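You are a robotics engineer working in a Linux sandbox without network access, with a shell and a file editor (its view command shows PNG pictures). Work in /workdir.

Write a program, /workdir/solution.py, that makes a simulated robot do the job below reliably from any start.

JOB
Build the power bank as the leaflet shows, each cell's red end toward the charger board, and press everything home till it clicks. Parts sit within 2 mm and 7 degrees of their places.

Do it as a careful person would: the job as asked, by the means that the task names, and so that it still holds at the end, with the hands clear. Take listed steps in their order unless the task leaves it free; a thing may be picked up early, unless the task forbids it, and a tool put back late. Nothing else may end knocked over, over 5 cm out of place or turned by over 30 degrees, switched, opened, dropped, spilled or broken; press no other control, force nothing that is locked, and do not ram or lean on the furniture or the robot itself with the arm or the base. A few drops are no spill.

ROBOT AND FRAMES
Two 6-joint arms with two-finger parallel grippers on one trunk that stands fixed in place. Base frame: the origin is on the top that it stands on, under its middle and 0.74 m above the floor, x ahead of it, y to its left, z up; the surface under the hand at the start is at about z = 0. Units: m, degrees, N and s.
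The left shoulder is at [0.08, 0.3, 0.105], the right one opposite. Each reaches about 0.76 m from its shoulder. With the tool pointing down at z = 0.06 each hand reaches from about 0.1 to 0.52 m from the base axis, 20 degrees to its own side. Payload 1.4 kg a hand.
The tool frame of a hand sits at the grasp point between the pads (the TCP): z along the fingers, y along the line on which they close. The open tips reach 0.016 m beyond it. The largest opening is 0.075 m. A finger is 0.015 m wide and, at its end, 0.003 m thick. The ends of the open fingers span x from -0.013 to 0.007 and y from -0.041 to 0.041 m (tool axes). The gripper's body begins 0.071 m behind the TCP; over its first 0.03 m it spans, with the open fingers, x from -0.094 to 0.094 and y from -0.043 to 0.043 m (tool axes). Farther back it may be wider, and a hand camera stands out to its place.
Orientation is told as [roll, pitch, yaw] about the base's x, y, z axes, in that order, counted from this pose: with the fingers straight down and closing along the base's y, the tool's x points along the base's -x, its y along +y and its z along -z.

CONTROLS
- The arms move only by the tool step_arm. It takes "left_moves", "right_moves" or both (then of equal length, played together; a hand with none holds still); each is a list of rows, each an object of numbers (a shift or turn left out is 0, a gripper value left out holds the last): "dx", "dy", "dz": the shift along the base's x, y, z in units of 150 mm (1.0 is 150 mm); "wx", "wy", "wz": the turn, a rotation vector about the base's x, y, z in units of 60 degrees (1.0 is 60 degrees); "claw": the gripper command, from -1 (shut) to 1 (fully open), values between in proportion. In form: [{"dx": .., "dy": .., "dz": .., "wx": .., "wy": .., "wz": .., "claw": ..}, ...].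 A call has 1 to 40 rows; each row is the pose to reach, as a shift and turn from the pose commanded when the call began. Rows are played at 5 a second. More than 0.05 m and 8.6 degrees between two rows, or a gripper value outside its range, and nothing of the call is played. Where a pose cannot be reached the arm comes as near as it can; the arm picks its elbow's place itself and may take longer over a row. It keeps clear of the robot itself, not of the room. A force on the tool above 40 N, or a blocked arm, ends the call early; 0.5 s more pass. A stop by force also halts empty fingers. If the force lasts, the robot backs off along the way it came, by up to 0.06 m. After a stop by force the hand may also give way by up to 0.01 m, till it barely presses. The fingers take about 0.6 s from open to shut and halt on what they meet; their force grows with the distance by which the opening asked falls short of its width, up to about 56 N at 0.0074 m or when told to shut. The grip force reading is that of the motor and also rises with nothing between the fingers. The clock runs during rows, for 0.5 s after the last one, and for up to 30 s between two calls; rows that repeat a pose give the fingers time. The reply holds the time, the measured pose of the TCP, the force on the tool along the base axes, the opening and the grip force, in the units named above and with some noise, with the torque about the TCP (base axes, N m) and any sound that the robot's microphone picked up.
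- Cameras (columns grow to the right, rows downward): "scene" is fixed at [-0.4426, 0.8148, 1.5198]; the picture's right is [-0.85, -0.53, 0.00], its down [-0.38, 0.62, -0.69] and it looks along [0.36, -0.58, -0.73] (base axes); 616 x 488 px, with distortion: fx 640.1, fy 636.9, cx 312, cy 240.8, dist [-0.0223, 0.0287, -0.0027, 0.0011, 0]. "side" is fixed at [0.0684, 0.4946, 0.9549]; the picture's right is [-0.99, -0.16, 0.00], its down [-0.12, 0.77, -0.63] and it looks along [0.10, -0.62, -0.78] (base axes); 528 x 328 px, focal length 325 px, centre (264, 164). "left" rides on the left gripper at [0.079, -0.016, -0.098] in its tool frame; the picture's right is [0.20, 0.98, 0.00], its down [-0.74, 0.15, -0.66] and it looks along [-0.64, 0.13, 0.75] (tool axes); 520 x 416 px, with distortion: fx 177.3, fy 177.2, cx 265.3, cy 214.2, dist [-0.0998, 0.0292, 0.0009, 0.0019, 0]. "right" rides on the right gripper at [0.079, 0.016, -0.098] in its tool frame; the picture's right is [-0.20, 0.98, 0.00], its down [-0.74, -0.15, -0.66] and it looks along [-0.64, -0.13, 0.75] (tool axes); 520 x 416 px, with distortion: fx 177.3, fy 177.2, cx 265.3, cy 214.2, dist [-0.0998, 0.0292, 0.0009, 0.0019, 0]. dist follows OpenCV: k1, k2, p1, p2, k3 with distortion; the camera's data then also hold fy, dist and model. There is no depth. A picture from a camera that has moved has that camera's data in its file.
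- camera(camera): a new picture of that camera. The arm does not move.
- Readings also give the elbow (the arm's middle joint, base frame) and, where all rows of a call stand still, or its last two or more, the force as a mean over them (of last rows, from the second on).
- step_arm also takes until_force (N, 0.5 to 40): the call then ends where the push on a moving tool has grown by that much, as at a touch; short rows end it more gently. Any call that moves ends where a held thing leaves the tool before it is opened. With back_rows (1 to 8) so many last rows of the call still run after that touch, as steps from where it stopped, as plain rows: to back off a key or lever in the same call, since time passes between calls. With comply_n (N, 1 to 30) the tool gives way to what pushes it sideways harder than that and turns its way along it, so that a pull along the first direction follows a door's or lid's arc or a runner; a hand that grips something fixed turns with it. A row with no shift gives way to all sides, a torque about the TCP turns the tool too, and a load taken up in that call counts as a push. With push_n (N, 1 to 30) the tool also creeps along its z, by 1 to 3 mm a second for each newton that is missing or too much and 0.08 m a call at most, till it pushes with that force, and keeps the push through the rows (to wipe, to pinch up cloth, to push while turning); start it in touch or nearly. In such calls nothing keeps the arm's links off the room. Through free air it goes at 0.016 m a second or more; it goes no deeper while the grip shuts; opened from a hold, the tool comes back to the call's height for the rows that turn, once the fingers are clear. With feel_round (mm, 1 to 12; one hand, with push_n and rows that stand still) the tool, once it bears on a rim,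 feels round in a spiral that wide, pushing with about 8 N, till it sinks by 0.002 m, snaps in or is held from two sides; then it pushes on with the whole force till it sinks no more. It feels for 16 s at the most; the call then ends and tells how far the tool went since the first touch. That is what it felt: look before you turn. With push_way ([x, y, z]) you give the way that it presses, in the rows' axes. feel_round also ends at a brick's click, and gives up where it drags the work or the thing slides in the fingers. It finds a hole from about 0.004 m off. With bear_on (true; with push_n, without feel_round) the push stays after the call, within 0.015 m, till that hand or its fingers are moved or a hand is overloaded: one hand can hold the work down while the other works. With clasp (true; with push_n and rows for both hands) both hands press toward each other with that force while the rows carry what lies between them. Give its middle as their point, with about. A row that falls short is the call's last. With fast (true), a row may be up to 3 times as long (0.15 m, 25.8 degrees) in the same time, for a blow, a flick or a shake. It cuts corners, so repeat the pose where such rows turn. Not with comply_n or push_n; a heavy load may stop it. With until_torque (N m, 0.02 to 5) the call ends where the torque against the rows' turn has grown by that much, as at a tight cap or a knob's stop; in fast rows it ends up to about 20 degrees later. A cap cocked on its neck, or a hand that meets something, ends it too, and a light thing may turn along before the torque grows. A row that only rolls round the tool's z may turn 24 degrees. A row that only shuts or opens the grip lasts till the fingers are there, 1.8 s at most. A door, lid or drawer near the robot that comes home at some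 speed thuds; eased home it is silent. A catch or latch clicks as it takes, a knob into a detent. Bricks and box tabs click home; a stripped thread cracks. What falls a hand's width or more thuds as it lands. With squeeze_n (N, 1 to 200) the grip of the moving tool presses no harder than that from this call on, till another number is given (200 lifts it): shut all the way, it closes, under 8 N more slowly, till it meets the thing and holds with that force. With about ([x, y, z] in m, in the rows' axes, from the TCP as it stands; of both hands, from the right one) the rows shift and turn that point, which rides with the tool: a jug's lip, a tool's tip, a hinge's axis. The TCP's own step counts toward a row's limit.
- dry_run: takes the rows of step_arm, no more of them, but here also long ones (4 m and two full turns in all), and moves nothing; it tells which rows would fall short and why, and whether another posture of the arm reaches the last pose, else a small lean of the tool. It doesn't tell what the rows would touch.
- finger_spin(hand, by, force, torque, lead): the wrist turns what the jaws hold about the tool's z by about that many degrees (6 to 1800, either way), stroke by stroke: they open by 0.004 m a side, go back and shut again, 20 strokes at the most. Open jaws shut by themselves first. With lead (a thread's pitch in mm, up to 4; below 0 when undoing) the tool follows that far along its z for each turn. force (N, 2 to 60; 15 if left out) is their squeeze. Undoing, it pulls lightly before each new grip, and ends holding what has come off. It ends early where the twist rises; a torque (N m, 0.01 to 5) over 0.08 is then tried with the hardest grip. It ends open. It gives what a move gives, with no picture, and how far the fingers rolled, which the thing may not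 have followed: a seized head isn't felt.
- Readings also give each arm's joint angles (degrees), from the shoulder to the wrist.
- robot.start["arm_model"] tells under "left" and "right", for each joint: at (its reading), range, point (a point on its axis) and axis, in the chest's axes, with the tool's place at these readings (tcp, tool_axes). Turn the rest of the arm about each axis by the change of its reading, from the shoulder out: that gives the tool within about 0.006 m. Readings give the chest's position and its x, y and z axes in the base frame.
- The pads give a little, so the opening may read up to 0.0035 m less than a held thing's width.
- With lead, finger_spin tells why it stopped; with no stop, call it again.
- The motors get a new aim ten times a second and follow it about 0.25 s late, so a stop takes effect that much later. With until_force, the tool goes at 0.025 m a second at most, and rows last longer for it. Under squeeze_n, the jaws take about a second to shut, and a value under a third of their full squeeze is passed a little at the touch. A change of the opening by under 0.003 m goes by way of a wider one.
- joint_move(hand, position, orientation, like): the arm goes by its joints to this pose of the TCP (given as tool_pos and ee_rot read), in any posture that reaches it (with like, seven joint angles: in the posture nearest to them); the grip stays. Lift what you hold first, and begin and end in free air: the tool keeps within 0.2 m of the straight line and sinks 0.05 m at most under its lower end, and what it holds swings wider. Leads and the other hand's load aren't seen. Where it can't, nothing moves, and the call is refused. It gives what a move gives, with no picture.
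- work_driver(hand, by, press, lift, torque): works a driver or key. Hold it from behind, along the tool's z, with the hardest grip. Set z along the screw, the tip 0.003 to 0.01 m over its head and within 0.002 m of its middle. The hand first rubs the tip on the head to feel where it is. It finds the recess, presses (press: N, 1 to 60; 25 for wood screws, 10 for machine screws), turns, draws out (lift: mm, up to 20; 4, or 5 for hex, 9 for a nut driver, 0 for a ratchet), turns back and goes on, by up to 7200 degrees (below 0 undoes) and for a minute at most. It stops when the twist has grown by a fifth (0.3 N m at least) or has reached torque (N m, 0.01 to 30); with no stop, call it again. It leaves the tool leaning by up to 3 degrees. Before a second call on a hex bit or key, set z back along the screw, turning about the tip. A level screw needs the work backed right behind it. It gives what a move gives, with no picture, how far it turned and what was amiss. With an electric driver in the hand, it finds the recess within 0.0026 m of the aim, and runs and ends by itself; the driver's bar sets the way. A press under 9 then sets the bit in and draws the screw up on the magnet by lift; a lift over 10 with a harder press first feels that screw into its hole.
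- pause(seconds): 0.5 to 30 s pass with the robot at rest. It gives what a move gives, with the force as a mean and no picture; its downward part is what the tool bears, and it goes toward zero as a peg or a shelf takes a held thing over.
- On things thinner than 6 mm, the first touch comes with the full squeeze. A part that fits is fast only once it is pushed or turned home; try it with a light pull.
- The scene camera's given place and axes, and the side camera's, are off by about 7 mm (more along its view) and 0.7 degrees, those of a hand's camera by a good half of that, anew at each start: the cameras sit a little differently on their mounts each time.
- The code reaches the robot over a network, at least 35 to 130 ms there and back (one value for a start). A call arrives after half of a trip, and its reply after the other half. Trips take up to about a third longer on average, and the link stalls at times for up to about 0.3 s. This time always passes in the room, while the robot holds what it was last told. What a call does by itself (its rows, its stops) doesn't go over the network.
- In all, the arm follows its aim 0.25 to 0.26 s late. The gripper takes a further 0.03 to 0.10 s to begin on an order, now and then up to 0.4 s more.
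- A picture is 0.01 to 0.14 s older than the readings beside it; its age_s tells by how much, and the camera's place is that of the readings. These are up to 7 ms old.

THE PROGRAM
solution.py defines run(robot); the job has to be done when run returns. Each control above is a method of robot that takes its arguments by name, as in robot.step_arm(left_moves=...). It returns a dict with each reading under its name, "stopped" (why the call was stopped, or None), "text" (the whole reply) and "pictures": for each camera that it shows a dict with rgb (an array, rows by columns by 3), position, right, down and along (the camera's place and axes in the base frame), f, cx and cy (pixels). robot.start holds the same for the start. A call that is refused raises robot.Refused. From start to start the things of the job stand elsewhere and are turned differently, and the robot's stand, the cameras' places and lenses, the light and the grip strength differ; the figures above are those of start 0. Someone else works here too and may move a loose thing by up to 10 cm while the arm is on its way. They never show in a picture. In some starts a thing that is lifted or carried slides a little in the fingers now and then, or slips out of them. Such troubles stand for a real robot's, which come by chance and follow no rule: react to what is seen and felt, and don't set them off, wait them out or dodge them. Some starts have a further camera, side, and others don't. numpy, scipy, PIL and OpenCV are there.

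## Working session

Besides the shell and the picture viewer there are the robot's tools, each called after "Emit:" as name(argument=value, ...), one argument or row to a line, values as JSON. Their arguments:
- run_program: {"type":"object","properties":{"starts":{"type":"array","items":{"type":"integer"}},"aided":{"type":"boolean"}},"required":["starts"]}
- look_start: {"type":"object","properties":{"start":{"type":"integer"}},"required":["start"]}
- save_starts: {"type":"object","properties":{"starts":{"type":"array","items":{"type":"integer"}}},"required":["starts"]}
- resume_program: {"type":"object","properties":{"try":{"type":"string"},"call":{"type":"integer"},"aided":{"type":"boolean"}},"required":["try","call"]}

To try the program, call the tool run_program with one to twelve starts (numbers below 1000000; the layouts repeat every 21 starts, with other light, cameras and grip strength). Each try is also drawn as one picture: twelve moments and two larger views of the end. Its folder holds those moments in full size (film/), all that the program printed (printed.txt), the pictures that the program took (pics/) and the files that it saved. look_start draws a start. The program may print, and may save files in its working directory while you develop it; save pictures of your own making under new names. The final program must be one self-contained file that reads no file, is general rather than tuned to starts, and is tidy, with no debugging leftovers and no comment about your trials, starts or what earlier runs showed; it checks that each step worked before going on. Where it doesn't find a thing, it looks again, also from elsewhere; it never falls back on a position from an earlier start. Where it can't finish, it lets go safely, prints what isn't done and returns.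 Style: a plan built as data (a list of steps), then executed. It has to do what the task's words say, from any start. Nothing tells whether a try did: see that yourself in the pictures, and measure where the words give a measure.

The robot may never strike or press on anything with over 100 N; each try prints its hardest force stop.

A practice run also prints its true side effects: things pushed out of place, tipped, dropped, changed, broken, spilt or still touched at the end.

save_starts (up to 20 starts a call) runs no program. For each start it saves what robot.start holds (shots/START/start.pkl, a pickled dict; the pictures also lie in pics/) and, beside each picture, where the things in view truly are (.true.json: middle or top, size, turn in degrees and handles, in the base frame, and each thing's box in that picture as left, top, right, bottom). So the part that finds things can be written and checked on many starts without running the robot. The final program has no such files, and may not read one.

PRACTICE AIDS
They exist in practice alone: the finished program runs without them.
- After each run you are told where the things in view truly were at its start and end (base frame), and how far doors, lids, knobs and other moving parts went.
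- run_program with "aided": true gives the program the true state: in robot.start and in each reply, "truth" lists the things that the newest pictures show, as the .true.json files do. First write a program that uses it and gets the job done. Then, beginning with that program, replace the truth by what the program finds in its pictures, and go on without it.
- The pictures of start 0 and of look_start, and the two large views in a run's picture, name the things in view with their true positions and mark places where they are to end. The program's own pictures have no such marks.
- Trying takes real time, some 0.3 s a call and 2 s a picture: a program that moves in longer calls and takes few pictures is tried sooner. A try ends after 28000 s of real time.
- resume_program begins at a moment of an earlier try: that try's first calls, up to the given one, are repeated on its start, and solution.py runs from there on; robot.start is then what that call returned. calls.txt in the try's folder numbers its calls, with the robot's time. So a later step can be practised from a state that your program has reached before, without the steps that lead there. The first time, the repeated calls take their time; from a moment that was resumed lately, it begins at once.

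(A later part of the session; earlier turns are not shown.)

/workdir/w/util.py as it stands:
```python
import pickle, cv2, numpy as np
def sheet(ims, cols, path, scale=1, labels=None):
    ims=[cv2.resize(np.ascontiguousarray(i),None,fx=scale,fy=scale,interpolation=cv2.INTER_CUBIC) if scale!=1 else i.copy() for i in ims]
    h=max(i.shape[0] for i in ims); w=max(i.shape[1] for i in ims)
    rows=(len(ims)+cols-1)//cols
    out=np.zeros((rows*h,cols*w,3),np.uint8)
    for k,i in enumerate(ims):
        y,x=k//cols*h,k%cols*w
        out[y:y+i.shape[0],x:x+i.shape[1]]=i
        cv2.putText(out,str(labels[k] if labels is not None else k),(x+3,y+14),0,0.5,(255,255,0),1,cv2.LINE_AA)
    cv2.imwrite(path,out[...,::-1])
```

```bash
cd /workdir && cat src/a_geom.py src/b_shapes.py
```

```text
"""Builds the power bank with the right arm, guided by its hand camera.

Lengths are in mm and angles in degrees. A pose is a 4 x 4 matrix. The hand's frame is the
tool's, moved out to the middle between the fingertips. A part's frame lies in the middle of
its underside and has the shell's axes once the part is seated; the shell's x runs from the
board to the far end.
"""
import functools
import itertools
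from dataclasses import dataclass, field

import cv2
import numpy as np
from scipy.spatial import ConvexHull
from scipy.spatial.transform import Rotation


class Trouble(Exception):
    """An attempt did not come off; the step may be tried again."""


# ---------------------------------------------------------------- poses

def frame(origin=(0, 0, 0), turn=(0, 0, 0)):
    """The pose with this origin and this rotation vector."""
    pose = np.eye(4)
    pose[:3, :3] = cv2.Rodrigues(np.radians(np.array(turn, float)))[0]
    pose[:3, 3] = origin
    return pose


def from_axes(origin, x, y, z):
    u, _, v = np.linalg.svd(np.array([x, y, z], float).T)
    pose = frame(origin)
    pose[:3, :3] = u @ v
    return pose


def inverse(pose):
    out = np.eye(4)
    out[:3, :3] = pose[:3, :3].T
    out[:3, 3] = -pose[:3, :3].T @ pose[:3, 3]
    return out


def carry(pose, points):
    return np.asarray(points, float) @ pose[:3, :3].T + pose[:3, 3]


def nudged(pose, step):
    """The pose shifted by step[:3] and turned about its own origin by step[3:], in outer axes."""
    out = frame(turn=step[3:]) @ pose
    out[:3, 3] = pose[:3, 3] + step[:3]
    return out


def offset(pose, origin):
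    """The step that takes origin to pose; undoes nudged."""
    turn = Rotation.from_matrix(pose[:3, :3] @ origin[:3, :3].T).as_rotvec(degrees=True)
    return np.r_[pose[:3, 3] - origin[:3, 3], turn]


def raised(pose, height):
    return frame((0, 0, height)) @ pose


def length(vectors):
    return np.linalg.norm(vectors, axis=-1)


def unit(vectors):
    vectors = np.asarray(vectors, float)
    return vectors / np.maximum(length(vectors), 1e-12)[..., None]


def heading(vector):
    return np.degrees(np.arctan2(vector[1], vector[0]))


def direction(angle):
    return np.array([np.cos(np.radians(angle)), np.sin(np.radians(angle)), 0])


def wrapped(angle):
    return (angle + 180) % 360 - 180


def angle_between(a, b):
    return np.degrees(np.arccos(np.clip(unit(a) @ unit(b), -1, 1)))


def spread(*deviations):
    return np.diag(np.square(deviations, dtype=float))


UP = np.array([0, 0, 1.0])
DOWN = frame(turn=(0, 180, 0))
TIP = frame((0, 0, 16))


# ---------------------------------------------------------------- shapes

# For each colour, the mix of red, green and blue that rises at an edge into it.
TINTS = {
    'white': (1, 0, 0), 'black': (-0.6, -0.8, -0.6), 'green': (-0.8, 1, -0.4),
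    'red': (1, -1, 0), 'orange': (0.8, -0.2, -0.6), 'yellow': (0.5, 0.3, -0.8),
    'blue': (-0.7, -0.5, 1.1), 'cyan': (-0.3, 0.4, 0.4), 'gap': (0.7, 0, -1.1),
    'silver': (0.5, 0, 0.5), 'frame': (0.5, -1.5, 0),
}
COLOURS, TINT_TABLE = list(TINTS), np.array(list(TINTS.values()))


@dataclass
class Edges:
    """Points on edges, each with the way along the edge, the way into its colour, and that colour."""
    points: np.ndarray
    along: np.ndarray
    inward: np.ndarray
    colours: np.ndarray

    def __getitem__(self, chosen):
        return Edges(*(column[chosen] for column in vars(self).values()))

    def __len__(self):
        return len(self.points)

    @staticmethod
    def joined(pieces):
        return Edges(*(np.concatenate(column) for column in zip(*(vars(p).values() for p in pieces))))


def line(a, b, inward, colour, step=2.0):
    a, b = np.array(a, float), np.array(b, float)
    count = max(1, round(length(b - a) / step))
    points = a + (np.arange(count)[:, None] + 0.5) / count * (b - a)
    return Edges(points, *(np.array([row] * count) for row in (unit(b - a), unit(inward), COLOURS.index(colour))))


def rectangle(x, y, z, colour, step=1.5):
    corners = np.array([(x[0], y[0], z), (x[1], y[0], z), (x[1], y[1], z), (x[0], y[1], z)], float)
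    return [line(a + 0.1 * (b - a), b - 0.1 * (b - a), np.cross(UP, b - a), colour, step)
            for a, b in zip(corners, np.roll(corners, -1, 0))]


class Solid:
    """A convex body. One that is traced lends its outline to the fitting of poses."""

    def __init__(self, points, colour=None, traced=True, step=2.0):
        hull = ConvexHull(np.array(points, float))
        self.corners, self.colour = hull.points[hull.vertices], colour
        self.planes = np.unique(hull.equations.round(5) + 0.0, axis=0)
        self.middle = self.corners.mean(0)
        self.radius = length(self.corners - self.middle).max()
        self.edges = None
        if colour and traced:
            touches = np.abs(self.corners @ self.planes[:, :3].T + self.planes[:, 3]) < 0.003
            pieces, faces = [], []
            for i, j in itertools.combinations(range(len(self.corners)), 2):
                normals = self.planes[touches[i] & touches[j], :3]
                if len(normals) == 2:
                    pieces.append(line(self.corners[i], self.corners[j], -normals.sum(0), colour, step))
                    faces += [normals] * len(pieces[-1])
            self.edges, self.faces = Edges.joined(pieces), np.array(faces)

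    def outline(self, eye):
        facing = np.einsum('nij,nj->ni', self.faces, eye - self.edges.points) > 0
        return self.edges[facing[:, 0] != facing[:, 1]]

    def distance(self, points):
        return (points @ self.planes[:, :3].T + self.planes[:, 3]).max(-1)

    def crossing(self, eye, points, margin=0.0):
        """How far before each point the ray from the eye enters the body (nan: it does not)."""
        rays = points - eye
        rate = unit(rays) @ self.planes[:, :3].T
        reach = (margin - self.planes[:, 3] - self.planes[:, :3] @ eye) / np.where(rate == 0, 1e-9, rate)
        enter = np.where(rate < 0, reach, 0).max(1)
        leave = np.where(rate >= 0, reach, np.inf).min(1)
        return np.where(leave > enter, length(rays) - enter, np.nan)


def box(x, y, z, colour=None, **options):
    return Solid(list(itertools.product(x, y, z)), colour, **options)


def rod(a, b, radius, colour=None, sides=20, **options):
    a, b = np.array(a, float), np.array(b, float)
    across = np.linalg.svd((b - a)[None])[2][1:]
    ring = np.array([direction(360 * k / sides)[:2] for k in range(sides)]) @ across
    ring *= 2 * radius / (1 + np.cos(np.pi / sides))
    return Solid(np.vstack([a + ring, b + ring]), colour, **options)


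def slab(x, y, z, rounding, colour, **options):
    """A plate with rounded corners that reaches x and y to either side."""
    arc = [rounding * (direction(a)[:2] - 1) + (x, y) for a in (0, 45, 90)]
    return Solid([(u * p[0], v * p[1], h) for p in arc for u in (-1, 1) for v in (-1, 1) for h in z],
                 colour, **options)


class Shape:
    """Solids, and marks: edges on their upper faces."""

    def __init__(self, solids, marks=()):
        self.solids, self.marks = solids, list(marks)
        self.corners = np.vstack([s.corners for s in solids])
        self.middle = (self.corners.min(0) + self.corners.max(0)) / 2
        self.radius = length(self.corners - self.middle).max()

    def edges(self, eye):
        """The edges that can be seen from the eye, which is given in the shape's frame."""
        pieces = [m[m.points[:, 2] < eye[2]] for m in self.marks]
        for solid in self.solids:
            if solid.edges is not None:
                outline = solid.outline(eye)
                beside = outline.points - 0.4 * outline.inward
                for other in self.solids:
                    if other is not solid and other.colour == solid.colour:
                        free = np.isnan(other.crossing(eye, beside))
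                        outline, beside = outline[free], beside[free]
                pieces.append(outline)
        edges = Edges.joined(pieces)
        return edges[~self.hides(eye, edges.points, -0.15)]

    def hides(self, eye, points, margin):
        hidden = np.zeros(len(points), bool)
        for solid in self.solids:
            hidden |= solid.crossing(eye, points, margin) > 0
        return hidden

    def distance(self, points):
        return np.min([solid.distance(points) for solid in self.solids], 0)


def finger_points(side, opening):
    """A finger's front and back corners, inside and outside, at its tip, its knee and its root."""
    levels = ((0, 7, -6.9, 0, 2.8), (-26.7, 6.9, -29, 1.3, 7.7), (-51, 7.1, -49.6, 2.5, 17.7))
    return np.array([[(x, side * (opening / 2 + y), z) for x in (front, back) for y in (inner, outer)]
                     for z, front, back, inner, outer in levels])


def finger_edges(opening):
    """The fingers' outline as the hand camera sees it, when nearly shut or fully open."""
    pieces = []
    for side in (-1, 1):
        tip, knee, root = finger_points(side, opening)
        inner = 2 if side < 0 or opening > 55 else 0
        for a, b, start, end, inward, step in (
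                (tip[1], knee[1], 0.15, 0.85, (0, -side, 0), 2), (knee[1], root[1], 0.1, 1, (0, -side, 0), 2),
                (tip[0], tip[1], 0.35, 0.65, (-1, 0, 0), 0.2), (tip[inner], root[inner], 0.1, 0.8, (0, side, 0), 3)):
            pieces.append(line(a + start * (b - a), a + end * (b - a), inward, 'black', step))
    return Edges.joined(pieces)


FINGERS = {side: Shape([Solid(finger_points(side, 0)[k:k + 2].reshape(-1, 3)) for k in (0, 1)])
           for side in (-1, 1)}
GRIPPER = Shape([box((-70, 8), (-62, 62), (-130, -51))])


def shell_shape():
    solids = [box((-89, 89), (-34, 34), (0, 3.9), 'white', traced=False),
              box((-60.5, -58.5), (-32, 32), (0, 15.8), 'white', traced=False)]
    marks = []
    for s in (-1, 1):
        solids += [box((-89, 89), (32 * s, 34 * s), (0, 24), 'white', traced=False),
                   box((87 * s, 89 * s), (-34, 34), (0, 24), 'white', traced=False)]
        for edge, inward in ((0, -s), (2, s)):
            marks.append(line((s * (89 - edge), -29, 24), (s * (89 - edge), 29, 24), (inward, 0, 0), 'white'))
            marks += [line((a, s * (34 - edge), 24), (b, s * (34 - edge), 24), (0, inward, 0), 'white', 2.5)
                      for a, b in ((-84, -31), (-11, 39), (59, 84))]
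    return Shape(solids, marks)


def board_shape():
    sockets = [((-11.3, 2.3), (14.4, 27.3)), ((-11.3, 2.3), (-27.3, -14.4))]
    solids = [box((-11.5, 11.5), (-30, 30), (0, 1.6), 'green'), rod((5.2, -11.2, 1.6), (5.2, -11.2, 8.5), 1.6, 'frame', 8)]
    solids += [box(x, y, (1.6, 8), 'silver', traced=False) for x, y in sockets]
    return Shape(solids, [edge for x, y in sockets for edge in rectangle(x, y, 8, 'silver')])


def display_shape():
    bars = [rectangle((-4.5, 4.5), (y - 1.2, y + 1.2), 16, 'cyan') for y in (-5.4, -1.8, 1.8, 5.4)]
    return Shape([box((-7, 7), (-9, 9), (0, 16), 'black', step=1.2)], sum(bars, []))


def strip_shape(colour):
    return Shape([box((-1.2, 1.2), (-31, 31), (0, 17), colour)] +
                 [rod((-2, y, 9), (2, y, 9), 4, 'silver', 10, traced=False) for y in (-22, 0, 22)])


def strap_shape():
    wedges = [Solid([(x, y + w * s, z) for x in (-7, 7) for s in (-1, 1) for w, z in ((1, 0), (3.5, 4))], 'orange')
              for y in (-11, 11)]
    return Shape([box((-7, 7), (-34, 34), (4, 6), 'orange')] + wedges)


def lid_shape():
    return Shape([slab(89, 34, (3.4, 5.4), 4, 'blue', step=3), box((-86.5, 86.5), (-31.5, 31.5), (0, 3.4))],
                 rectangle((-81.1, -66.1), (-6.5, 12.5), 5.4, 'gap'))


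SHAPES = {
    'shell': shell_shape(), 'board': board_shape(), 'display': display_shape(),
    'strap': strap_shape(), 'lid': lid_shape(),
    'cap': Shape([rod((0, 0, 0), (0, 0, 6), 4, 'blue'), rod((0, 0, 6), (0, 0, 15), 3.5, 'blue')]),
    'cell': Shape([rod((-24.5, 0, 0), (32.5, 0, 0), 9, 'green'), rod((-32.5, 0, 0), (-24.5, 0, 0), 9, 'red')]),
    'red strip': strip_shape('red'), 'yellow strip': strip_shape('yellow'), 'black strip': strip_shape('black'),
}
```

```bash
cd /workdir && cat src/c_vision.py src/e_kit.py
```

```text
# ---------------------------------------------------------------- pictures

# For each colour, its first and last hue and its least saturation and value.
HUES = {
    'red': (-15, 16, 0.42, 0.15), 'orange': (16, 36, 0.45, 0.2), 'yellow': (36, 62, 0.45, 0.2),
    'green': (105, 170, 0.38, 0.1), 'cyan': (172, 210, 0.22, 0.33), 'blue': (206, 240, 0.28, 0.15),
    'table': (90, 168, 0.09, 0.25),
}


class Lens:
    def __init__(self, picture):
        self.focal = np.array([picture['f'], picture.get('fy', picture['f'])])
        self.centre = np.array([picture['cx'], picture['cy']]) - 0.5
        self.bend = picture.get('dist', (0, 0, 0, 0, 0))
        self.size = np.array(picture['rgb'].shape[1::-1])

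    def bent(self, flat):
        k1, k2, p1, p2, k3 = self.bend
        x, y = flat[..., 0], flat[..., 1]
        r = x * x + y * y
        gain = 1 + r * (k1 + r * (k2 + r * k3))
        return np.stack([x * gain + 2 * p1 * x * y + p2 * (r + 2 * x * x),
                         y * gain + 2 * p2 * x * y + p1 * (r + 2 * y * y)], -1)

    def pixels(self, points):
        return self.bent(points[..., :2] / np.maximum(points[..., 2:], 1)) * self.focal + self.centre

    def rays(self, pixels):
        flat = wanted = (np.asarray(pixels, float) - self.centre) / self.focal
        for _ in range(20):
            flat = flat + 0.6 * (wanted - self.bent(flat))
        return np.concatenate([flat, np.ones_like(flat[..., :1])], -1)

    def holds(self, pixels, border=4):
        return ((pixels > border) & (pixels < self.size - 1 - border)).all(-1)


def sample(image, pixels, way=cv2.INTER_CUBIC):
    flat = np.clip(pixels.reshape(-1, 2), -9, 9999).astype(np.float32)
    rows = np.vstack([flat, np.zeros((512 - len(flat) % 512, 2), np.float32)]).reshape(-1, 512, 2)
    values = cv2.remap(image, rows, None, way, borderMode=cv2.BORDER_REPLICATE)
    return values.reshape(-1, *image.shape[2:])[:len(flat)].reshape(pixels.shape[:-1] + image.shape[2:])


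@dataclass
class Fit:
    """A pose found in a picture, with the share of the edges in view that bear it out."""
    pose: np.ndarray
    doubt: np.ndarray
    support: float = 0.0
    seen: float = 0.0


class View:
    """A picture of the hand camera, with the hand's pose and opening when it was taken."""

    def __init__(self, rgb, lens, joints, hand, mount, opening):
        self.rgb, self.lens, self.joints, self.opening = rgb, lens, joints, opening
        self.hand, self.mount = hand, mount

    @property
    def camera(self):
        return self.hand @ self.mount

    def mask(self, colour):
        hue, saturation, value = hsv_of(self)
        if colour in ('white', 'silver'):
            return (value > 0.36) & (saturation < 0.2) & ((np.abs(hue - 190) > 110) | (saturation < 0.06))
        if colour == 'black':
            return (value < 0.3) & (saturation < 0.3)
        if colour == 'shade':
            return (value < 0.62 * cv2.morphologyEx(value, cv2.MORPH_CLOSE, np.ones((17, 17)))) & (value < 0.25)
        first, last, palest, darkest = HUES[colour]
        return ((hue - first) % 360 < last - first) & (saturation > palest) & (value > darkest)

    def patches(self, colour, height):
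        """The patches of a colour as rectangles on a level: middle, length, width and heading."""
        mask = cv2.morphologyEx(self.mask(colour).astype(np.uint8), cv2.MORPH_CLOSE, np.ones((3, 3), np.uint8))
        for contour in cv2.findContours(mask, cv2.RETR_EXTERNAL, cv2.CHAIN_APPROX_NONE)[0]:
            if cv2.contourArea(contour) >= 6:
                points = self.on_level(contour[::len(contour) // 40 + 1, 0], height)
                if length(points - self.camera[:3, 3]).max() < 520:
                    middle, (a, b), angle = cv2.minAreaRect(points[:, :2].astype(np.float32))
                    yield np.r_[middle, height], max(a, b), min(a, b), angle + 90 * (b > a)

    def tint_at(self, points, colour):
        return sample(self.rgb, self.pixels(points)) @ TINTS[colour]

    def pixels(self, points):
        return self.lens.pixels(carry(inverse(self.camera), points))

    def on_level(self, pixels, height):
        """Where the rays through these pixels meet the level plane at that height."""
        rays, eye = self.lens.rays(pixels) @ self.camera[:3, :3].T, self.camera[:3, 3]
        return eye + rays * ((height - eye[2]) / np.minimum(rays[..., 2], -1e-3))[..., None]

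    def in_sight(self, points, others=()):
        """Which points are in the picture and hidden neither by the hand nor by the other shapes."""
        eye, clear = self.camera[:3, 3], self.lens.holds(self.pixels(points))
        hand = [(FINGERS[s], self.hand @ frame((0, s * self.opening / 2, 0))) for s in (-1, 1)]
        for shape, pose in hand + [(GRIPPER, self.hand)] + list(others):
            middle = carry(pose, shape.middle) - eye
            near = clear & (length(np.cross(unit(points - eye), middle)) < shape.radius + 2)
            if near.any():
                back = inverse(pose)
                clear[near] = ~shape.hides(carry(back, eye), carry(back, points[near]), 0.7)
        return clear

    def edges(self, shape, pose, others=()):
        """The shape's edges in sight, and which share of those that face the camera they are."""
        edges = shape.edges(carry(inverse(pose), self.camera[:3, 3]))
        clear = self.in_sight(carry(pose, edges.points), others)
        return edges[clear], clear.sum() / max(len(edges), 1)

    def traced(self, edges, pose):
        """The edges' pixels, and there the ways along them and into their colour."""
        lay = inverse(self.camera) @ pose
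        pixels, ahead, inside = (self.lens.pixels(carry(lay, edges.points + 0.05 * way))
                                 for way in (0, edges.along, edges.inward))
        along = unit(ahead - pixels)
        across = along[:, ::-1] * (1, -1)
        return pixels, along, across * np.sign((across * (inside - pixels)).sum(1))[:, None]

    def misses(self, edges, pose, reach):
        """How many pixels off the picture shows each edge, how surely, and how a step would move it."""
        pixels, along, across = self.traced(edges, pose)
        steps = np.arange(-reach - 1, reach + 1.1, 0.5)
        grid = (pixels[:, None, None] + steps[:, None, None] * across[:, None, None] +
                np.array([-0.8, 0, 0.8])[:, None] * along[:, None, None])
        profile = np.einsum('nstc,nc->ns', sample(self.rgb, grid), TINT_TABLE[edges.colours]) / 3
        rise, steps = profile[:, 2:] - profile[:, :-2], steps[2:-2]
        before, here, after = rise[:, :-2], rise[:, 1:-1], rise[:, 2:]
        merit = np.where((here >= before) & (here > after), np.minimum(here, 30), 0)
        best = np.arange(len(edges)), (merit * np.exp(-0.8 * (steps / reach) ** 2)).argmax(1)
        vertex = (before - after)[best] / np.minimum((before - 2 * here + after)[best], -1e-6)
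        points, back = carry(pose, edges.points), inverse(self.camera)
        moves = np.stack([((self.lens.pixels(carry(back, points + 0.01 * axis)) - pixels) * across).sum(1)
                          for axis in np.eye(3)], 1) / 0.01
        turns = np.radians(np.cross(points - pose[:3, 3], moves))
        return (steps[best[1]] + np.clip(vertex, -2, 2) / 4, np.clip(merit[best] / 8 - 0.3, 0, 1),
                np.hstack([moves, turns]))

    def fit(self, shape, guess, doubt, others=(), start=None, reach=4):
        """The shape's pose in this picture; doubt is the covariance of the guess."""
        pose = guess if start is None else start
        for turn, reach in enumerate((reach, reach, (reach + 2) // 2, 2, 2, 2)):
            if turn % 2 == 0:
                edges, seen = self.edges(shape, pose, others)
            if len(edges) < 8:
                return Fit(guess, doubt)
            step, cover, agree = settle_edges([self.misses(edges, pose, reach)], offset(guess, pose), doubt, reach)
            pose = nudged(pose, step)
        return Fit(pose, cover, agree, seen)

    def likeness(self, shape, pose, others=()):
        """The least share, over the shape's colours, of its edges that have their colour inside them."""
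        edges, _ = self.edges(shape, pose, others)
        if len(edges) < 8:
            return 0
        pixels, _, across = self.traced(edges, pose)
        shares = [1]
        for index in np.unique(edges.colours):
            mine = edges.colours == index
            if COLOURS[index] in (*HUES, 'black', 'silver') and mine.sum() >= 6:
                mask = self.mask(COLOURS[index]).astype(np.uint8)
                inside = [sample(mask, pixels[mine] + k * across[mine], cv2.INTER_NEAREST) for k in (1, 2, 3)]
                shares.append(np.max(inside, 0).mean())
        return min(shares)

    def search(self, shape, poses, span, others=(), keep=3, step=1.5):
        """Those of the poses, each shifted on its level by up to span, that suit the picture best."""
        found = []
        for pose in poses:
            edges, seen = self.edges(shape, pose, others)
            if len(edges) < 8:
                continue
            edges = edges[::len(edges) // 70 + 1]
            pixels, _, across = self.traced(edges, pose)
            points = carry(pose, edges.points)
            rates = np.array([self.pixels(points + axis) - pixels for axis in np.eye(3)[:2]])
            axes = [np.linspace(-span, span, 2 * int(min(span * np.median(length(r)) / step, 24)) + 3) for r in rates]
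            shifts = np.stack(np.meshgrid(*axes), -1).reshape(-1, 2)
            spots = np.rint(pixels + np.tensordot(shifts, rates, 1)).astype(int)
            u, v = np.clip(spots, 0, self.lens.size - 1).transpose(2, 0, 1)
            mix = (across[:, :, None] * TINT_TABLE[edges.colours][:, None]).reshape(-1, 6).astype(np.float32)
            rise = np.einsum('snc,nc->sn', slopes_of(self)[v, u], mix)
            merit = np.clip(rise / 7, -0.3, 1).mean(1) * min(1, 0.5 + seen)
            found.append((merit.max(), frame((*shifts[merit.argmax()], 0)) @ pose))
        return [pose for _, pose in sorted(found, key=lambda f: -f[0])[:keep]]


@functools.lru_cache(4)
def hsv_of(view):
    return cv2.split(cv2.cvtColor(cv2.GaussianBlur(view.rgb, (0, 0), 0.6) / 255, cv2.COLOR_RGB2HSV))


@functools.lru_cache(2)
def slopes_of(view):
    soft = cv2.GaussianBlur(view.rgb, (0, 0), 1.0)
    return np.dstack([cv2.Sobel(soft, cv2.CV_32F, *way) / 8 for way in ((1, 0), (0, 1))])


def settle_edges(measures, pull, doubt, reach):
    """The step that best meets the measured edges and the guess, its covariance, and the share met."""
    miss, sure, slope = (np.concatenate(column) for column in zip(*measures))
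    slope = np.c_[slope, np.ones(len(miss))]
    prior = np.diag([0, 0, 0, 0, 0, 0, 1 / 0.3 ** 2])
    prior[:6, :6] = np.linalg.inv(doubt)
    worth = min(1, 40 / len(miss)) / 0.3 ** 2
    step = np.zeros(7)
    for width in reach * np.array([1, 0.6, 0.4, 0.3]):
        weight = worth * sure / (1 + ((miss - slope @ step) / width) ** 2) ** 2
        cover = np.linalg.inv(slope.T @ (slope * weight[:, None]) + prior)
        step = cover @ (slope.T @ (weight * miss) + prior @ np.r_[pull, 0])
    agree = (np.abs(miss - slope @ step) < 0.8) & (sure > 0.3)
    return step[:6], cover[:6, :6], agree.mean()


def find_mount(views, given):
    """The camera's true pose in the hand's frame, from the outline of the fingers in the views."""
    alike = [View(v.rgb, v.lens, v.joints, np.eye(4), given, v.opening) for v in views]
    edges = [finger_edges(v.opening) for v in views]
    open_views = [v for v in alike if v.opening > 70]
    bright = cv2.GaussianBlur(np.percentile([v.rgb.mean(2) for v in open_views], 80, 0).astype(np.float32), (0, 0), 1)
    outline = finger_edges(75)

    def contrast(shift):
        pixels, _, across = open_views[0].traced(outline, frame(shift))
        return np.minimum(sample(bright, pixels - 1.5 * across) - sample(bright, pixels + 1.5 * across), 50).mean()

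    pose = frame(max(itertools.product(range(-12, 13, 2), range(-10, 11, 2), range(-12, 13, 4)), key=contrast))
    for reach in (5, 4, 3, 2, 2, 2):
        measures = [v.misses(e, pose, reach) for v, e in zip(alike, edges)]
        step, _, agree = settle_edges(measures, offset(np.eye(4), pose), spread(5, 5, 5, 0.3, 0.3, 0.3), reach)
        pose = nudged(pose, step)
    return inverse(pose) @ given, agree


# ---------------------------------------------------------------- the kit

@dataclass
class Hint:
    """A patch of colour that gives a part away: its sizes, where on the part it lies, and the
    headings that the part may have, counted from the patch's."""
    colour: str
    long: tuple
    short: tuple
    anchor: tuple
    headings: tuple


def around(*middles, reach=5):
    return tuple(m + d for m in middles for d in (-reach, 0, reach))


def strip_hints(colour):
    return [Hint(colour, (42, 85), (1, 50), (0, 0, 10), around(90, reach=6))]


HINTS = {
    'shell': [Hint('white', (110, 260), (45, 130), (0, 0, 15), around(0, reach=4) + (-9, 9))],
    'lid': [Hint('blue', (120, 225), (45, 105), (0, 0, 5), around(0, reach=4))],
    'cell': [Hint('green', (38, 90), (10, 40), (4, 0, 0), around(0, 180, reach=8)),
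             Hint('red', (8, 36), (4, 26), (-28.5, 0, 0), tuple(range(0, 360, 12)))],
    'strap': [Hint('orange', (45, 90), (7, 36), (0, 0, 5), around(90))],
    'board': [Hint('silver', (9, 30), (7, 24), (-4.5, y, 8), around(0, 90, 180, 270, reach=12)) for y in (-21, 21)],
    'display': [Hint('cyan', (7, 28), (4, 22), (0, 0, 16), tuple(range(0, 180, 12)))],
    'cap': [Hint('blue', (6, 34), (4, 18), (0, 0, 8), (0,))],
    'red strip': strip_hints('red'), 'yellow strip': strip_hints('yellow'), 'black strip': strip_hints('shade'),
}

# The heights at which a part's frame may lie: on its holder or a tray, or on the table.
LEVELS = {
    'shell': (0,), 'lid': (16.4, 0), 'cell': (9, 15), 'strap': (10, 0), 'board': (13, 0), 'display': (0, 5),
    'cap': (0, 5), 'red strip': (5,), 'yellow strip': (5,), 'black strip': (5,),
}

# Points that show more of a colour than those opposite, and so tell a part's two ends apart.
TELLS = {
    'shell': ('red', np.array([(x, y, 3.9) for x in (-47, 23.2) for y in (-22, 0, 22)])),
    'lid': ('gap', np.array([(x, y, 5.4) for x in (-76, -72) for y in (-1, 3, 7)])),
}

LOOSE = spread(10, 10, 3, 2, 2, 10)


def merit(fit):
    return fit.support * fit.seen ** 0.3


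def best_fit(view, kind, poses, span, doubt=LOOSE, others=(), reach=4):
    """The best fit that starts from one of the poses, or None if the picture bears none out."""
    shape, fits = SHAPES[kind], []
    for pose in view.search(shape, poses, span, others):
        fit = view.fit(shape, pose, doubt, others, reach=reach)
        if fit.support > 0.6 and fit.seen > 0.35 and view.likeness(shape, fit.pose, others) > 0.5:
            fits.append(fit)
    return max(fits, key=merit, default=None)


def right_way_round(view, kind, fit):
    """Turns the fit end for end if need be; tells whether the picture settles that."""
    if kind not in TELLS:
        return True
    colour, points = TELLS[kind]
    ends = [carry(fit.pose, points * (s, s, 1)) for s in (1, -1)]
    tints = [view.tint_at(p[seen], colour).mean() if (seen := view.in_sight(p)).sum() >= 3 else np.nan for p in ends]
    if tints[1] > tints[0]:
        fit.pose = fit.pose @ frame(turn=(0, 0, 180))
    return abs(tints[1] - tints[0]) > 12


def sightings(view, kind, wanted, doubt=LOOSE, reach=4):
    """Fits of all the parts of a kind that the view shows at places that are wanted."""
    found = []
    for hint in HINTS[kind]:
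        levels = LEVELS[kind]
        for middle, long, short, angle in view.patches(hint.colour, levels[0] + hint.anchor[2]):
            known = any(SHAPES[kind].distance(carry(inverse(f.pose), middle)) < 5 for f in found)
            if known or not (hint.long[0] < long < hint.long[1] and hint.short[0] < short < hint.short[1] and wanted(middle)):
                continue
            spots = [view.on_level(view.pixels(middle), level + hint.anchor[2]) for level in levels]
            poses = [frame(spot, (0, 0, angle + turn)) @ frame(-np.array(hint.anchor))
                     for spot in spots for turn in hint.headings]
            fit = best_fit(view, kind, poses, 5 + 0.1 * long, doubt, reach=reach)
            if fit and right_way_round(view, kind, fit):
                found.append(fit)
    return found
```

```bash
cd /workdir && cat src/d_arm.py; cat w/dev.py; cat w/t7.py
```

```text
# ---------------------------------------------------------------- the arm

JOINTS = [0, 1, 3, 4, 5, 6]
STIFFNESS = np.array([85, 85, 85, 10, 10, 10]) * np.pi / 180 * 1000
DRAG = np.array([0.3, 0.42, 0.55, 0.45, 0.4, 0.35])
SHIVER = np.array([1.3, 1.7, -1.7, 1.3, -1.3, 1.3])


class Chain:
    """The arm's kinematics, with errors: offsets of the joints, the stand's height and lean, the sag."""

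    # Joint offsets, their sag under the hand's weight, the stand's height and lean, the hand's mounting.
    DOUBTS = np.array([3, 3, 3, 3, 3, 0.2, 0.2, 1.5, 1.5, 3, 0.5, 0.5, 1.5, 1, 1.5, 0.3, 0.3])

    def __init__(self, start):
        model, chest = start['arm_model']['right'], np.array(start['chest position'])
        self.zero, self.limits = np.array(model['at'])[JOINTS], np.array(model['range'])[JOINTS]
        self.points = 1000 * (np.array(model['point'])[JOINTS] + chest)
        self.axes = unit(np.array(model['axis'])[JOINTS])
        self.rest = from_axes(1000 * (model['tcp'] + chest), *model['tool_axes']) @ TIP
        self.foot = self.points[0] * (1, 1, 0)
        self.set_errors(np.zeros(len(self.DOUBTS)))

    def set_errors(self, errors):
        self.errors = errors
        self.offsets, self.sag = np.r_[0, errors[:5]], np.r_[0, errors[5:9], 0]
        self.stand = frame((0, 0, errors[9]), (*errors[10:12], 0))
        self.hand = self.rest @ frame(errors[12:15], (*errors[15:17], 0))

    def stiff_links(self, angles):
        pose, points, axes = self.stand, [], []
        for point, axis, angle in zip(self.points, self.axes, np.radians(angles)):
            points.append(pose[:3, :3] @ point + pose[:3, 3])
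            axes.append(pose[:3, :3] @ axis)
            turn = np.eye(4)
            turn[:3, :3] = cv2.Rodrigues(axis * angle)[0]
            turn[:3, 3] = point - turn[:3, :3] @ point
            pose = pose @ turn
        return pose @ self.hand, np.array(points), np.array(axes)

    def links(self, joints):
        """The hand's pose, and a point on each joint's axis and that axis."""
        angles = joints + self.offsets - self.zero
        pose, points, axes = self.stiff_links(angles)
        if not self.sag.any():
            return pose, points, axes
        levers = carry(pose, (-40, 0, -110)) - points
        return self.stiff_links(angles + self.sag * (levers[:, 0] * axes[:, 1] - levers[:, 1] * axes[:, 0]) / 100)

    def pose(self, joints):
        return self.links(joints)[0]

    def rates(self, joints):
        """The hand's pose, and the step that it makes for a degree of each joint."""
        pose, points, axes = self.links(joints)
        return pose, np.vstack([np.radians(np.cross(axes, pose[:3, 3] - points)).T, axes.T])

    def solve(self, pose, joints=None):
        """The joint angles for a pose of the hand, or None."""
        if joints is None:
            wrist = carry(pose, (-45, 0, -150)) - self.foot
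            swing = heading(wrist)
            joints = np.array([swing, 15, 95, 60, 90, wrapped(swing - heading(np.cross(pose[:3, 1], UP)))])
        for _ in range(20):
            now, rates = self.rates(joints)
            error = offset(pose, now)
            if np.abs(error).max() < 1e-3:
                return joints
            change = np.linalg.solve(rates.T @ rates + 1e-5 * np.eye(6), rates.T @ error)
            joints = joints + change * min(1, 30 / np.abs(change).max())
        return None

    def calibrate(self, sights):
        """Fits the errors to sights of one thing at rest: pairs of a view and the thing's fit there."""
        held = [inverse(view.hand) @ fit.pose for view, fit in sights]
        weights = [np.linalg.cholesky(np.linalg.inv(fit.doubt + spread(0.5, 0.5, 0.5, 0.2, 0.2, 0.2))).T
                   for _, fit in sights]

        def thing(guess):
            return frame((guess[0], guess[1], 0), (0, 0, guess[2]))

        def misfit(guess):
            self.set_errors(guess[3:])
            return np.concatenate([weight @ offset(self.pose(view.joints) @ lay, thing(guess))
                                   for (view, _), lay, weight in zip(sights, held, weights)])

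        first = sights[0][1].pose
        guess = np.r_[first[:2, 3], heading(first[:3, 0]), self.errors]
        prior = np.diag(np.r_[0, 0, 0, self.DOUBTS ** -2.0])
        for width in (1000, 1000, 10, 4, 3):
            gaps = misfit(guess)
            slopes = np.array([misfit(guess + 0.05 * step) - gaps for step in np.eye(len(guess))]) / 0.05
            trust = np.repeat(1 / (1 + (length(gaps.reshape(-1, 6)) / width) ** 2), 6)
            guess = guess - np.linalg.solve(slopes * trust @ slopes.T + prior, slopes * trust @ gaps + prior @ guess)
        return thing(guess), length(misfit(guess).reshape(-1, 6))

    def slack(self, joints):
        return np.minimum(joints - self.limits[:, 0], self.limits[:, 1] - joints).min()


class Arm:
    """The right arm. Its soft joints are steered one by one, allowing for their friction."""

    def __init__(self, robot):
        self.robot = robot
        self.told, self.chain = Chain(robot.start), Chain(robot.start)
        self.read(robot.start)
        self.aim, self.goal = self.reading, self.joints
        self.trim = np.zeros(6)
        self.clicks = 0

    def read(self, reply):
        turn = Rotation.from_euler('xyz', reply['right_ee_rot'], degrees=True).as_rotvec(degrees=True)
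        self.reading = frame(1000 * np.array(reply['right_tool_pos']), turn) @ DOWN
        rough = np.array(reply['right_joint angles'])[JOINTS]
        joints = self.told.solve(self.reading @ TIP, rough)
        self.joints = rough if joints is None else joints
        self.opening = 1000 * reply['right_width']
        self.force = np.array(reply.get('right_mean force', reply['right_force']))

    @property
    def pose(self):
        return self.chain.pose(self.joints)

    def solve(self, pose):
        joints = self.chain.solve(pose, self.goal)
        if joints is None:
            raise Trouble('a pose is out of reach')
        return joints

    def play(self, path, opening=None, **options):
        """Sends the joint angles of the path as rows; tells whether all of them were played."""
        poses, last = [], self.aim
        for joints in path:
            pose = self.told.pose(joints + self.trim) @ inverse(TIP)
            step = offset(pose, last)
            count = int(max(length(step[:3]) / 45, length(step[3:]) / 8)) + 1
            poses += [nudged(last, step * (k + 1) / count) for k in range(count)]
            last = pose
        self.goal = path[-1]
        for first in range(0, len(poses), 40):
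            some = poses[first:first + 40]
            rows = [dict(zip(('dx', 'dy', 'dz', 'wx', 'wy', 'wz'), (offset(p, self.aim) / np.repeat((150, 60), 3)).tolist()))
                    for p in some]
            if opening is not None:
                rows = [dict(row, claw=float(np.clip(opening / 37.5 - 1, -1, 1))) for row in rows]
            reply = self.robot.step_arm(right_moves=rows, **options)
            self.read(reply)
            self.clicks += reply['text'].count('click')
            if reply['stopped'] or 'out of reach' in reply['text'] or 'would meet' in reply['text']:
                self.aim, self.goal = self.reading, self.joints
                return False
            self.aim = some[-1]
        return True

    def glide(self, pose, opening=None, pace=8, push=0, start=None):
        """Goes straight to the pose, leading each joint by its friction, and pushes down there (N)."""
        start = self.chain.pose(self.goal) if start is None else start
        step = offset(pose, start)
        count = int(max(length(step[:3]) / pace, length(step[3:]) / 5)) + 1
        path = [self.solve(nudged(start, step * k / count)) for k in range(count + 1)]
        led = [b + DRAG * np.clip((b - a) / (0.1 / count), -1, 1) for a, b in zip(path, path[1:])]
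        if push:
            bend = -push * np.degrees(self.chain.rates(path[-1])[1][2]) / STIFFNESS
            led += [led[-1] + bend * share for share in np.linspace(0, 1, int(push / 3) + 2)[1:]]
        done = self.play(led + led[-1:], opening)
        if done:
            self.goal = path[-1]
        return done

    def shiver(self, joints, opening=None):
        """Goes to the joint angles with a dying shiver, which frees the joints from their friction."""
        return self.play([joints + SHIVER * size * (-1) ** k for k, size in enumerate(np.linspace(1, 0, 12))], opening)

    def settle(self, pose, within=0.7, opening=None, tries=4):
        """Brings the fingertips to the pose, as read from the joints; returns how far off they stay."""
        joints = self.solve(pose)
        for _ in range(tries):
            if not self.shiver(joints, opening):
                raise Trouble('the arm was stopped')
            error = offset(self.pose, pose)
            self.trim = np.clip(self.trim + 0.4 * (joints - self.joints), -1.5, 1.5)
            if length(error[:2]) < within and abs(error[2]) < 2 * within:
                break
        return length(error[:2])

    def grip(self, opening, squeeze=None, rows=4):
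        """Moves the fingers alone."""
        row = {'claw': float(np.clip(opening / 37.5 - 1, -1, 1))}
        reply = self.robot.step_arm(right_moves=[row] * rows, **({'squeeze_n': squeeze} if squeeze else {}))
        self.read(reply)
        self.clicks += reply['text'].count('click')
        if reply['stopped']:
            self.aim, self.goal = self.reading, self.joints


import sys; sys.path.insert(0,'/workdir/w')
import pickle, time
from bank import *
from util import sheet
np.set_printoptions(precision=2,suppress=True,linewidth=170)
def camT(p): return from_axes(1000*np.array(p['position']),p['right'],p['down'],p['along'])
class FakeRobot:
    def __init__(s,start): s.start=start
def old_views(run):
    D=pickle.load(open(f'/workdir/runs/{run}/log.pkl','rb')); arm=Arm(FakeRobot(D['start']))
    given=inverse(arm.reading@TIP)@camT(D['start']['pictures']['right']); V=[]
    for l in D['log']:
        if l['name']=='side': continue
        arm.read(l['r']); p=l['pic']; hand=camT(p)@inverse(given); q=arm.told.solve(hand,arm.joints)
        v=View(p['rgb'].astype(np.float32),Lens(p),q,hand,given,arm.opening); v.name=l['name']; v.truth=l['truth']; V.append(v)
    return arm,given,V
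def draw(v,items,sc=3,pad=15,others=(),whole=False,gam=0.7):
    uv=[];
    for shape,pose in items:
        e=shape if isinstance(shape,Edges) else v.edges(shape,pose,[o for o in others if o[1] is not pose])[0]
        if len(e): uv.append(v.traced(e,pose)[0])
    im=(255*(np.clip(v.rgb,0,255)/255)**gam).astype(np.uint8)
    if not uv: return im
    q=np.vstack(uv); x0,y0=np.maximum(q.min(0)-pad,0).astype(int); x1,y1=(q.max(0)+pad).astype(int)
    if whole: x0,y0,x1,y1=0,0,520,340
    if sc<0: sc=-sc/max(min(x1,520)-x0,min(y1,416)-y0)
    o=cv2.resize(im[y0:y1,x0:x1],None,fx=sc,fy=sc,interpolation=cv2.INTER_CUBIC)
    for p in q: cv2.circle(o,(int(((p[0]-x0+.5)*sc-.5)*16),int(((p[1]-y0+.5)*sc-.5)*16)),14,(255,0,255),-1,cv2.LINE_AA,4)
    return o
def prep(run,fing):
    arm,given,V=old_views(run); g=np.mean([v.rgb[375:410,260:330].mean((0,1)) for v in V[8:14]],0); g=(g.mean()/g).astype(np.float32)
    for v in V: v.rgb=v.rgb*g
    m,ag=find_mount([V[k] for k in fing],given)
    for v in V: v.mount=m
    return arm,m,V
def truth_pose(t): return frame((1000*t['centre'][0],1000*t['centre'][1],1000*t['foot_top_z'][0]),(0,0,t['yaw']))
def find_shell(v):
    S=SHAPES['shell']; best=None
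    for c,l,w,a in v.patches('white',15):
        if 120<l<250 and 50<w<125:
            poses=[frame((c[0],c[1],z),(0,0,a+d)) for d in (-8,-4,0,4,8) for z in (-8,0,8)]
            for p in v.search(S,poses,20):
                f=v.fit(S,p,spread(20,20,10,4,4,8),reach=7); f=v.fit(S,p,spread(20,20,10,4,4,8),start=f.pose,reach=3)
                if best is None or f.support*f.seen**.3>best.support*best.seen**.3: best=f
    if best is None: return None
    P=np.array([(x,y,3.9) for x in (-47,23.2) for y in (-22,0,22)]); a=[v.tint_at(carry(best.pose,P*s),'red').mean() for s in ((1,1,1),(-1,-1,1))]
    if a[1]>a[0]: best.pose=best.pose@frame(turn=(0,0,180))
    best.tell=abs(a[1]-a[0]); return best
from dev import *
NAME={'shell':'shell','lid':'bank lid','cell':'green cell','strap':'strap','board':'charger','display':'display','cap':'button cap','red strip':'red contact','yellow strip':'yellow contact','black strip':'black contact'}
out=pickle.load(open('/tmp/t3.pkl','rb')); ims=[]
for run in ('007_start1','007_start7','007_start9','007_start11'):
    V=out[run][1]; ch=old_views(run)[0].chain
    vs=[v for v in V[6:37] if getattr(v,'shell',0) and v.shell.support>.85 and v.shell.tell>15]; ch.calibrate([(v,v.shell) for v in vs])
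    res={}; t0=time.time()
    for v in V[8:]:
        v.hand=ch.pose(v.joints); items=[]
        for kind in HINTS:
            for f in sightings(v,kind,lambda p:p[0]<535 and -750<p[1]<30):
                c=carry(f.pose,SHAPES[kind].middle); d=min([length(c[:2]-1000*np.array(t['centre'][:2])) for t in v.truth if NAME[kind] in t['name']] or [99])
                res.setdefault(kind,[]).append('%.0f:%.2f/%.1f'%(d,f.support,v.likeness(SHAPES[kind],f.pose))); items.append((SHAPES[kind],f.pose))
        if run=='007_start9': ims.append(draw(v,items,1,whole=True))
    print(run,round(time.time()-t0,1))
    for k in HINTS: print('  ',k,' '.join(res.get(k,[])))
sheet(ims[:9],3,'w/a.png')
```

View /workdir/w/a.png

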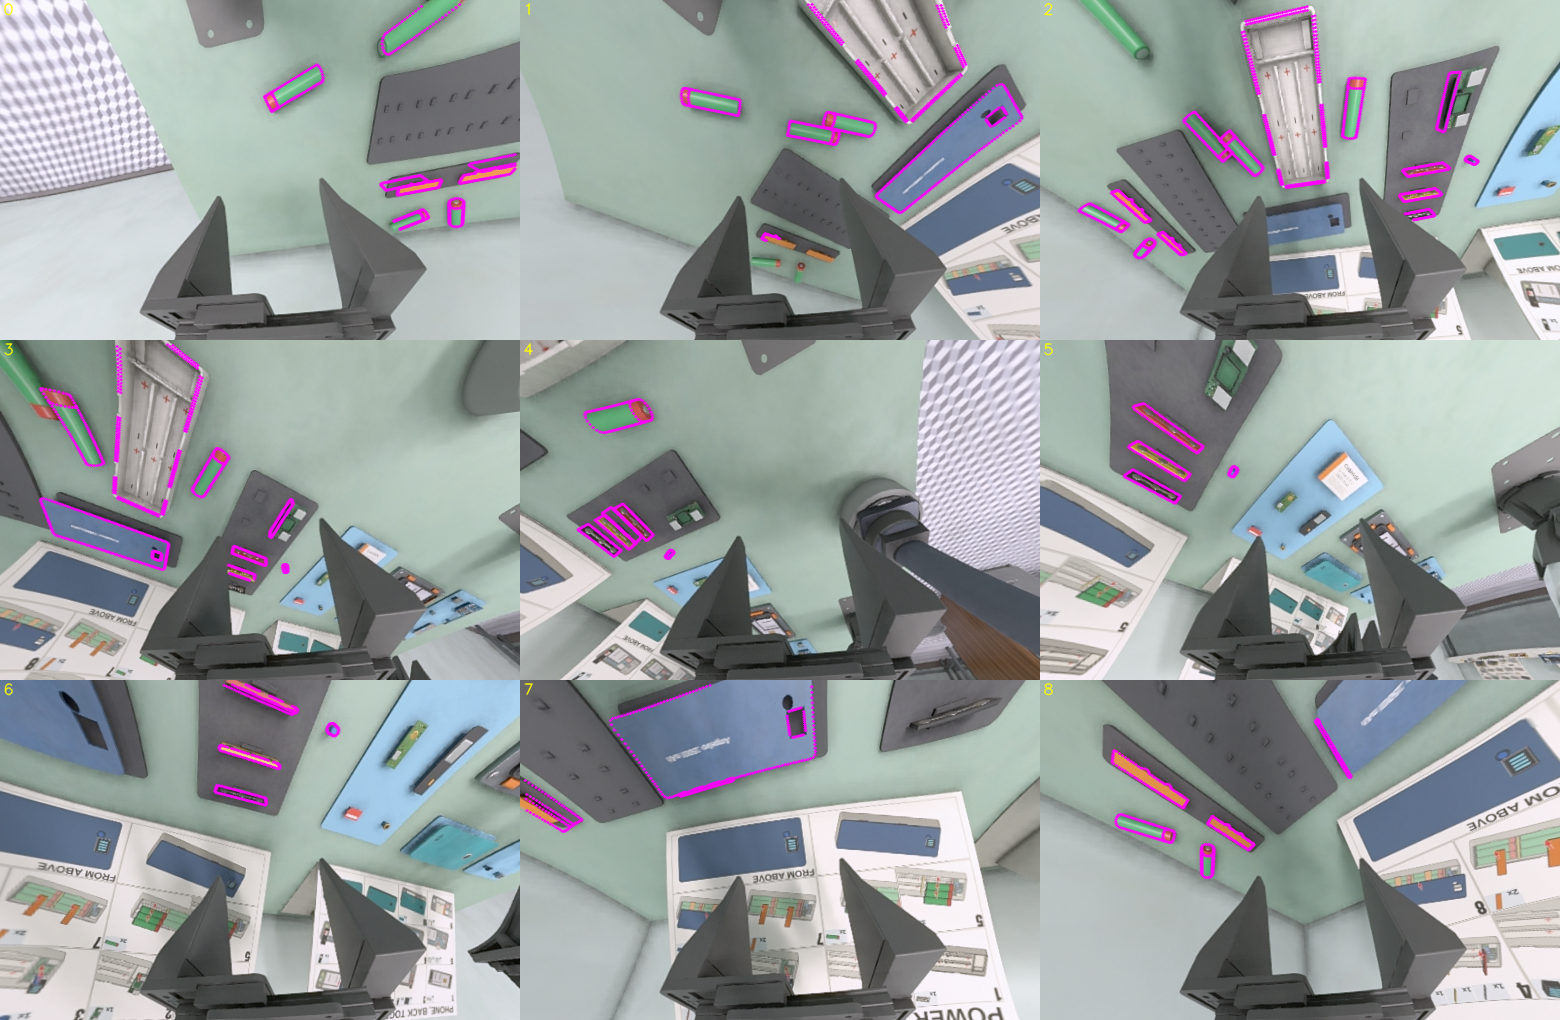

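```bash
cd /workdir && cat w/util.py w/t3.py; ls /tmp/t3.pkl; ls runs; cat shots/0/pics/000_scene.true.json | head -c 3000
```

```text
import pickle, cv2, numpy as np
def sheet(ims, cols, path, scale=1, labels=None):
    ims=[cv2.resize(np.ascontiguousarray(i),None,fx=scale,fy=scale,interpolation=cv2.INTER_CUBIC) if scale!=1 else i.copy() for i in ims]
    h=max(i.shape[0] for i in ims); w=max(i.shape[1] for i in ims)
    rows=(len(ims)+cols-1)//cols
    out=np.zeros((rows*h,cols*w,3),np.uint8)
    for k,i in enumerate(ims):
        y,x=k//cols*h,k%cols*w
        out[y:y+i.shape[0],x:x+i.shape[1]]=i
        cv2.putText(out,str(labels[k] if labels is not None else k),(x+3,y+14),0,0.5,(255,255,0),1,cv2.LINE_AA)
    cv2.imwrite(path,out[...,::-1])
from dev import *
out={}
for run,fing in (('006_start12',[0,2,3]),('006_start13',[0,2,3]),('006_start5',[0,2,3]),('007_start1',[0,4,5]),('007_start7',[0,4,5]),('007_start9',[0,4,5]),('007_start11',[0,4,5])):
    arm,m,V=prep(run,fing); t=time.time(); R=[]
    if run=='006_start12': print([round(v.opening) for v in V[:6]])
    for k,v in enumerate(V):
        if v.name=='finger': continue
        f=find_shell(v); v.shell=f
        if f: R.append('%d:%.2f/%.2f/%.0f'%(k,f.support,f.seen,f.tell))
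    print(run,'%.1fs'%(time.time()-t),len(V),' '.join(R))
    for v in V: v.slopes=v.hsv=None
    out[run]=(arm.chain,V)
pickle.dump(out,open('/tmp/t3.pkl','wb'))
/tmp/t3.pkl
003_start1
004_start4
005_start4
006_start12
006_start13
006_start5
007_start1
007_start11
007_start7
007_start9
008_start2
009_start2
010_start2
011_start10
011_start13
{"time_s": 0.0, "things": [{"name": "white bank shell", "centre": [0.074, -0.51, 0.012], "size": [0.178, 0.068, 0.024], "yaw": -72.0, "tilt": 0, "foot_top_z": [0.0, 0.024], "box": [385, 231, 412, 276]}, {"name": "red contact strip", "centre": [0.348, -0.13, 0.014], "size": [0.004, 0.062, 0.017], "yaw": 0.0, "tilt": 0, "foot_top_z": [0.005, 0.022], "box": [255, 287, 268, 303]}, {"name": "yellow contact strip", "centre": [0.394, -0.13, 0.014], "size": [0.004, 0.062, 0.017], "yaw": 0.0, "tilt": 0, "foot_top_z": [0.005, 0.022], "box": [243, 280, 256, 298]}, {"name": "black contact strip", "centre": [0.44, -0.13, 0.014], "size": [0.004, 0.062, 0.017], "yaw": 0.0, "tilt": 0, "foot_top_z": [0.005, 0.022], "box": [230, 274, 243, 291]}, {"name": "charger board", "centre": [0.262, -0.105, 0.018], "size": [0.023, 0.06, 0.009], "yaw": -90.0, "tilt": 0, "foot_top_z": [0.013, 0.022], "box": [270, 306, 291, 320]}, {"name": "level display", "centre": [0.151, -0.166, 0.008], "size": [0.014, 0.018, 0.016], "yaw": -163.0, "tilt": 0, "foot_top_z": [0.0, 0.016], "box": [320, 312, 326, 320]}, {"name": "blue button cap", "centre": [0.545, -0.113, 0.008], "size": [0.008, 0.008, 0.015], "yaw": -172.0, "tilt": 0, "foot_top_z": [0.0, 0.015]}, {"name": "round green cell", "centre": [0.27, -0.403, 0.009], "size": [0.065, 0.018, 0.018], "yaw": 147.0, "tilt": 0, "foot_top_z": [0.0, 0.018], "box": [324, 242, 338, 259]}, {"name": "round green cell", "centre": [0.206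, -0.309, 0.009], "size": [0.065, 0.018, 0.018], "yaw": 144.0, "tilt": 0, "foot_top_z": [0.0, 0.018], "box": [326, 268, 339, 286]}, {"name": "round green cell", "centre": [0.383, -0.472, 0.014], "size": [0.065, 0.018, 0.018], "yaw": 108.0, "tilt": 34, "foot_top_z": [0.002, 0.027], "box": [307, 215, 317, 232]}, {"name": "round green cell", "centre": [0.276, -0.266, 0.009], "size": [0.065, 0.018, 0.018], "yaw": -79.0, "tilt": 0, "foot_top_z": [0.0, 0.018], "box": [300, 267, 312, 286]}, {"name": "round green cell", "centre": [0.189, -0.379, 0.009], "size": [0.065, 0.018, 0.018], "yaw": 141.0, "tilt": 0, "foot_top_z": [0.0, 0.018], "box": [343, 256, 351, 274]}, {"name": "round green cell", "centre": [0.504, -0.622, 0.009], "size": [0.065, 0.018, 0.018], "yaw": 11.0, "tilt": 0, "foot_top_z": [0.0, 0.018]}, {"name": "orange cell strap", "centre": [0.2, -0.623, 0.013], "size": [0.014, 0.068, 0.006], "yaw": -89.0, "tilt": 0, "foot_top_z": [0.01, 0.016], "box": [372, 212, 384, 219]}, {"name": "orange cell strap", "centre": [0.3, -0.621, 0.013], "size": [0.014, 0.068, 0.006], "yaw": -89.0, "tilt": 0, "foot_top_z": [0.01, 0.016], "box": [352, 203, 366, 211]}, {"name": "blue bank lid", "centre": [0.394, -0.313, 0.019], "size": [0.178, 0.068, 0.005], "yaw": -89.0, "tilt": 0, "foot_top_z": [0.016, 0.022], "box": [259, 230, 305, 272]}]}
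```

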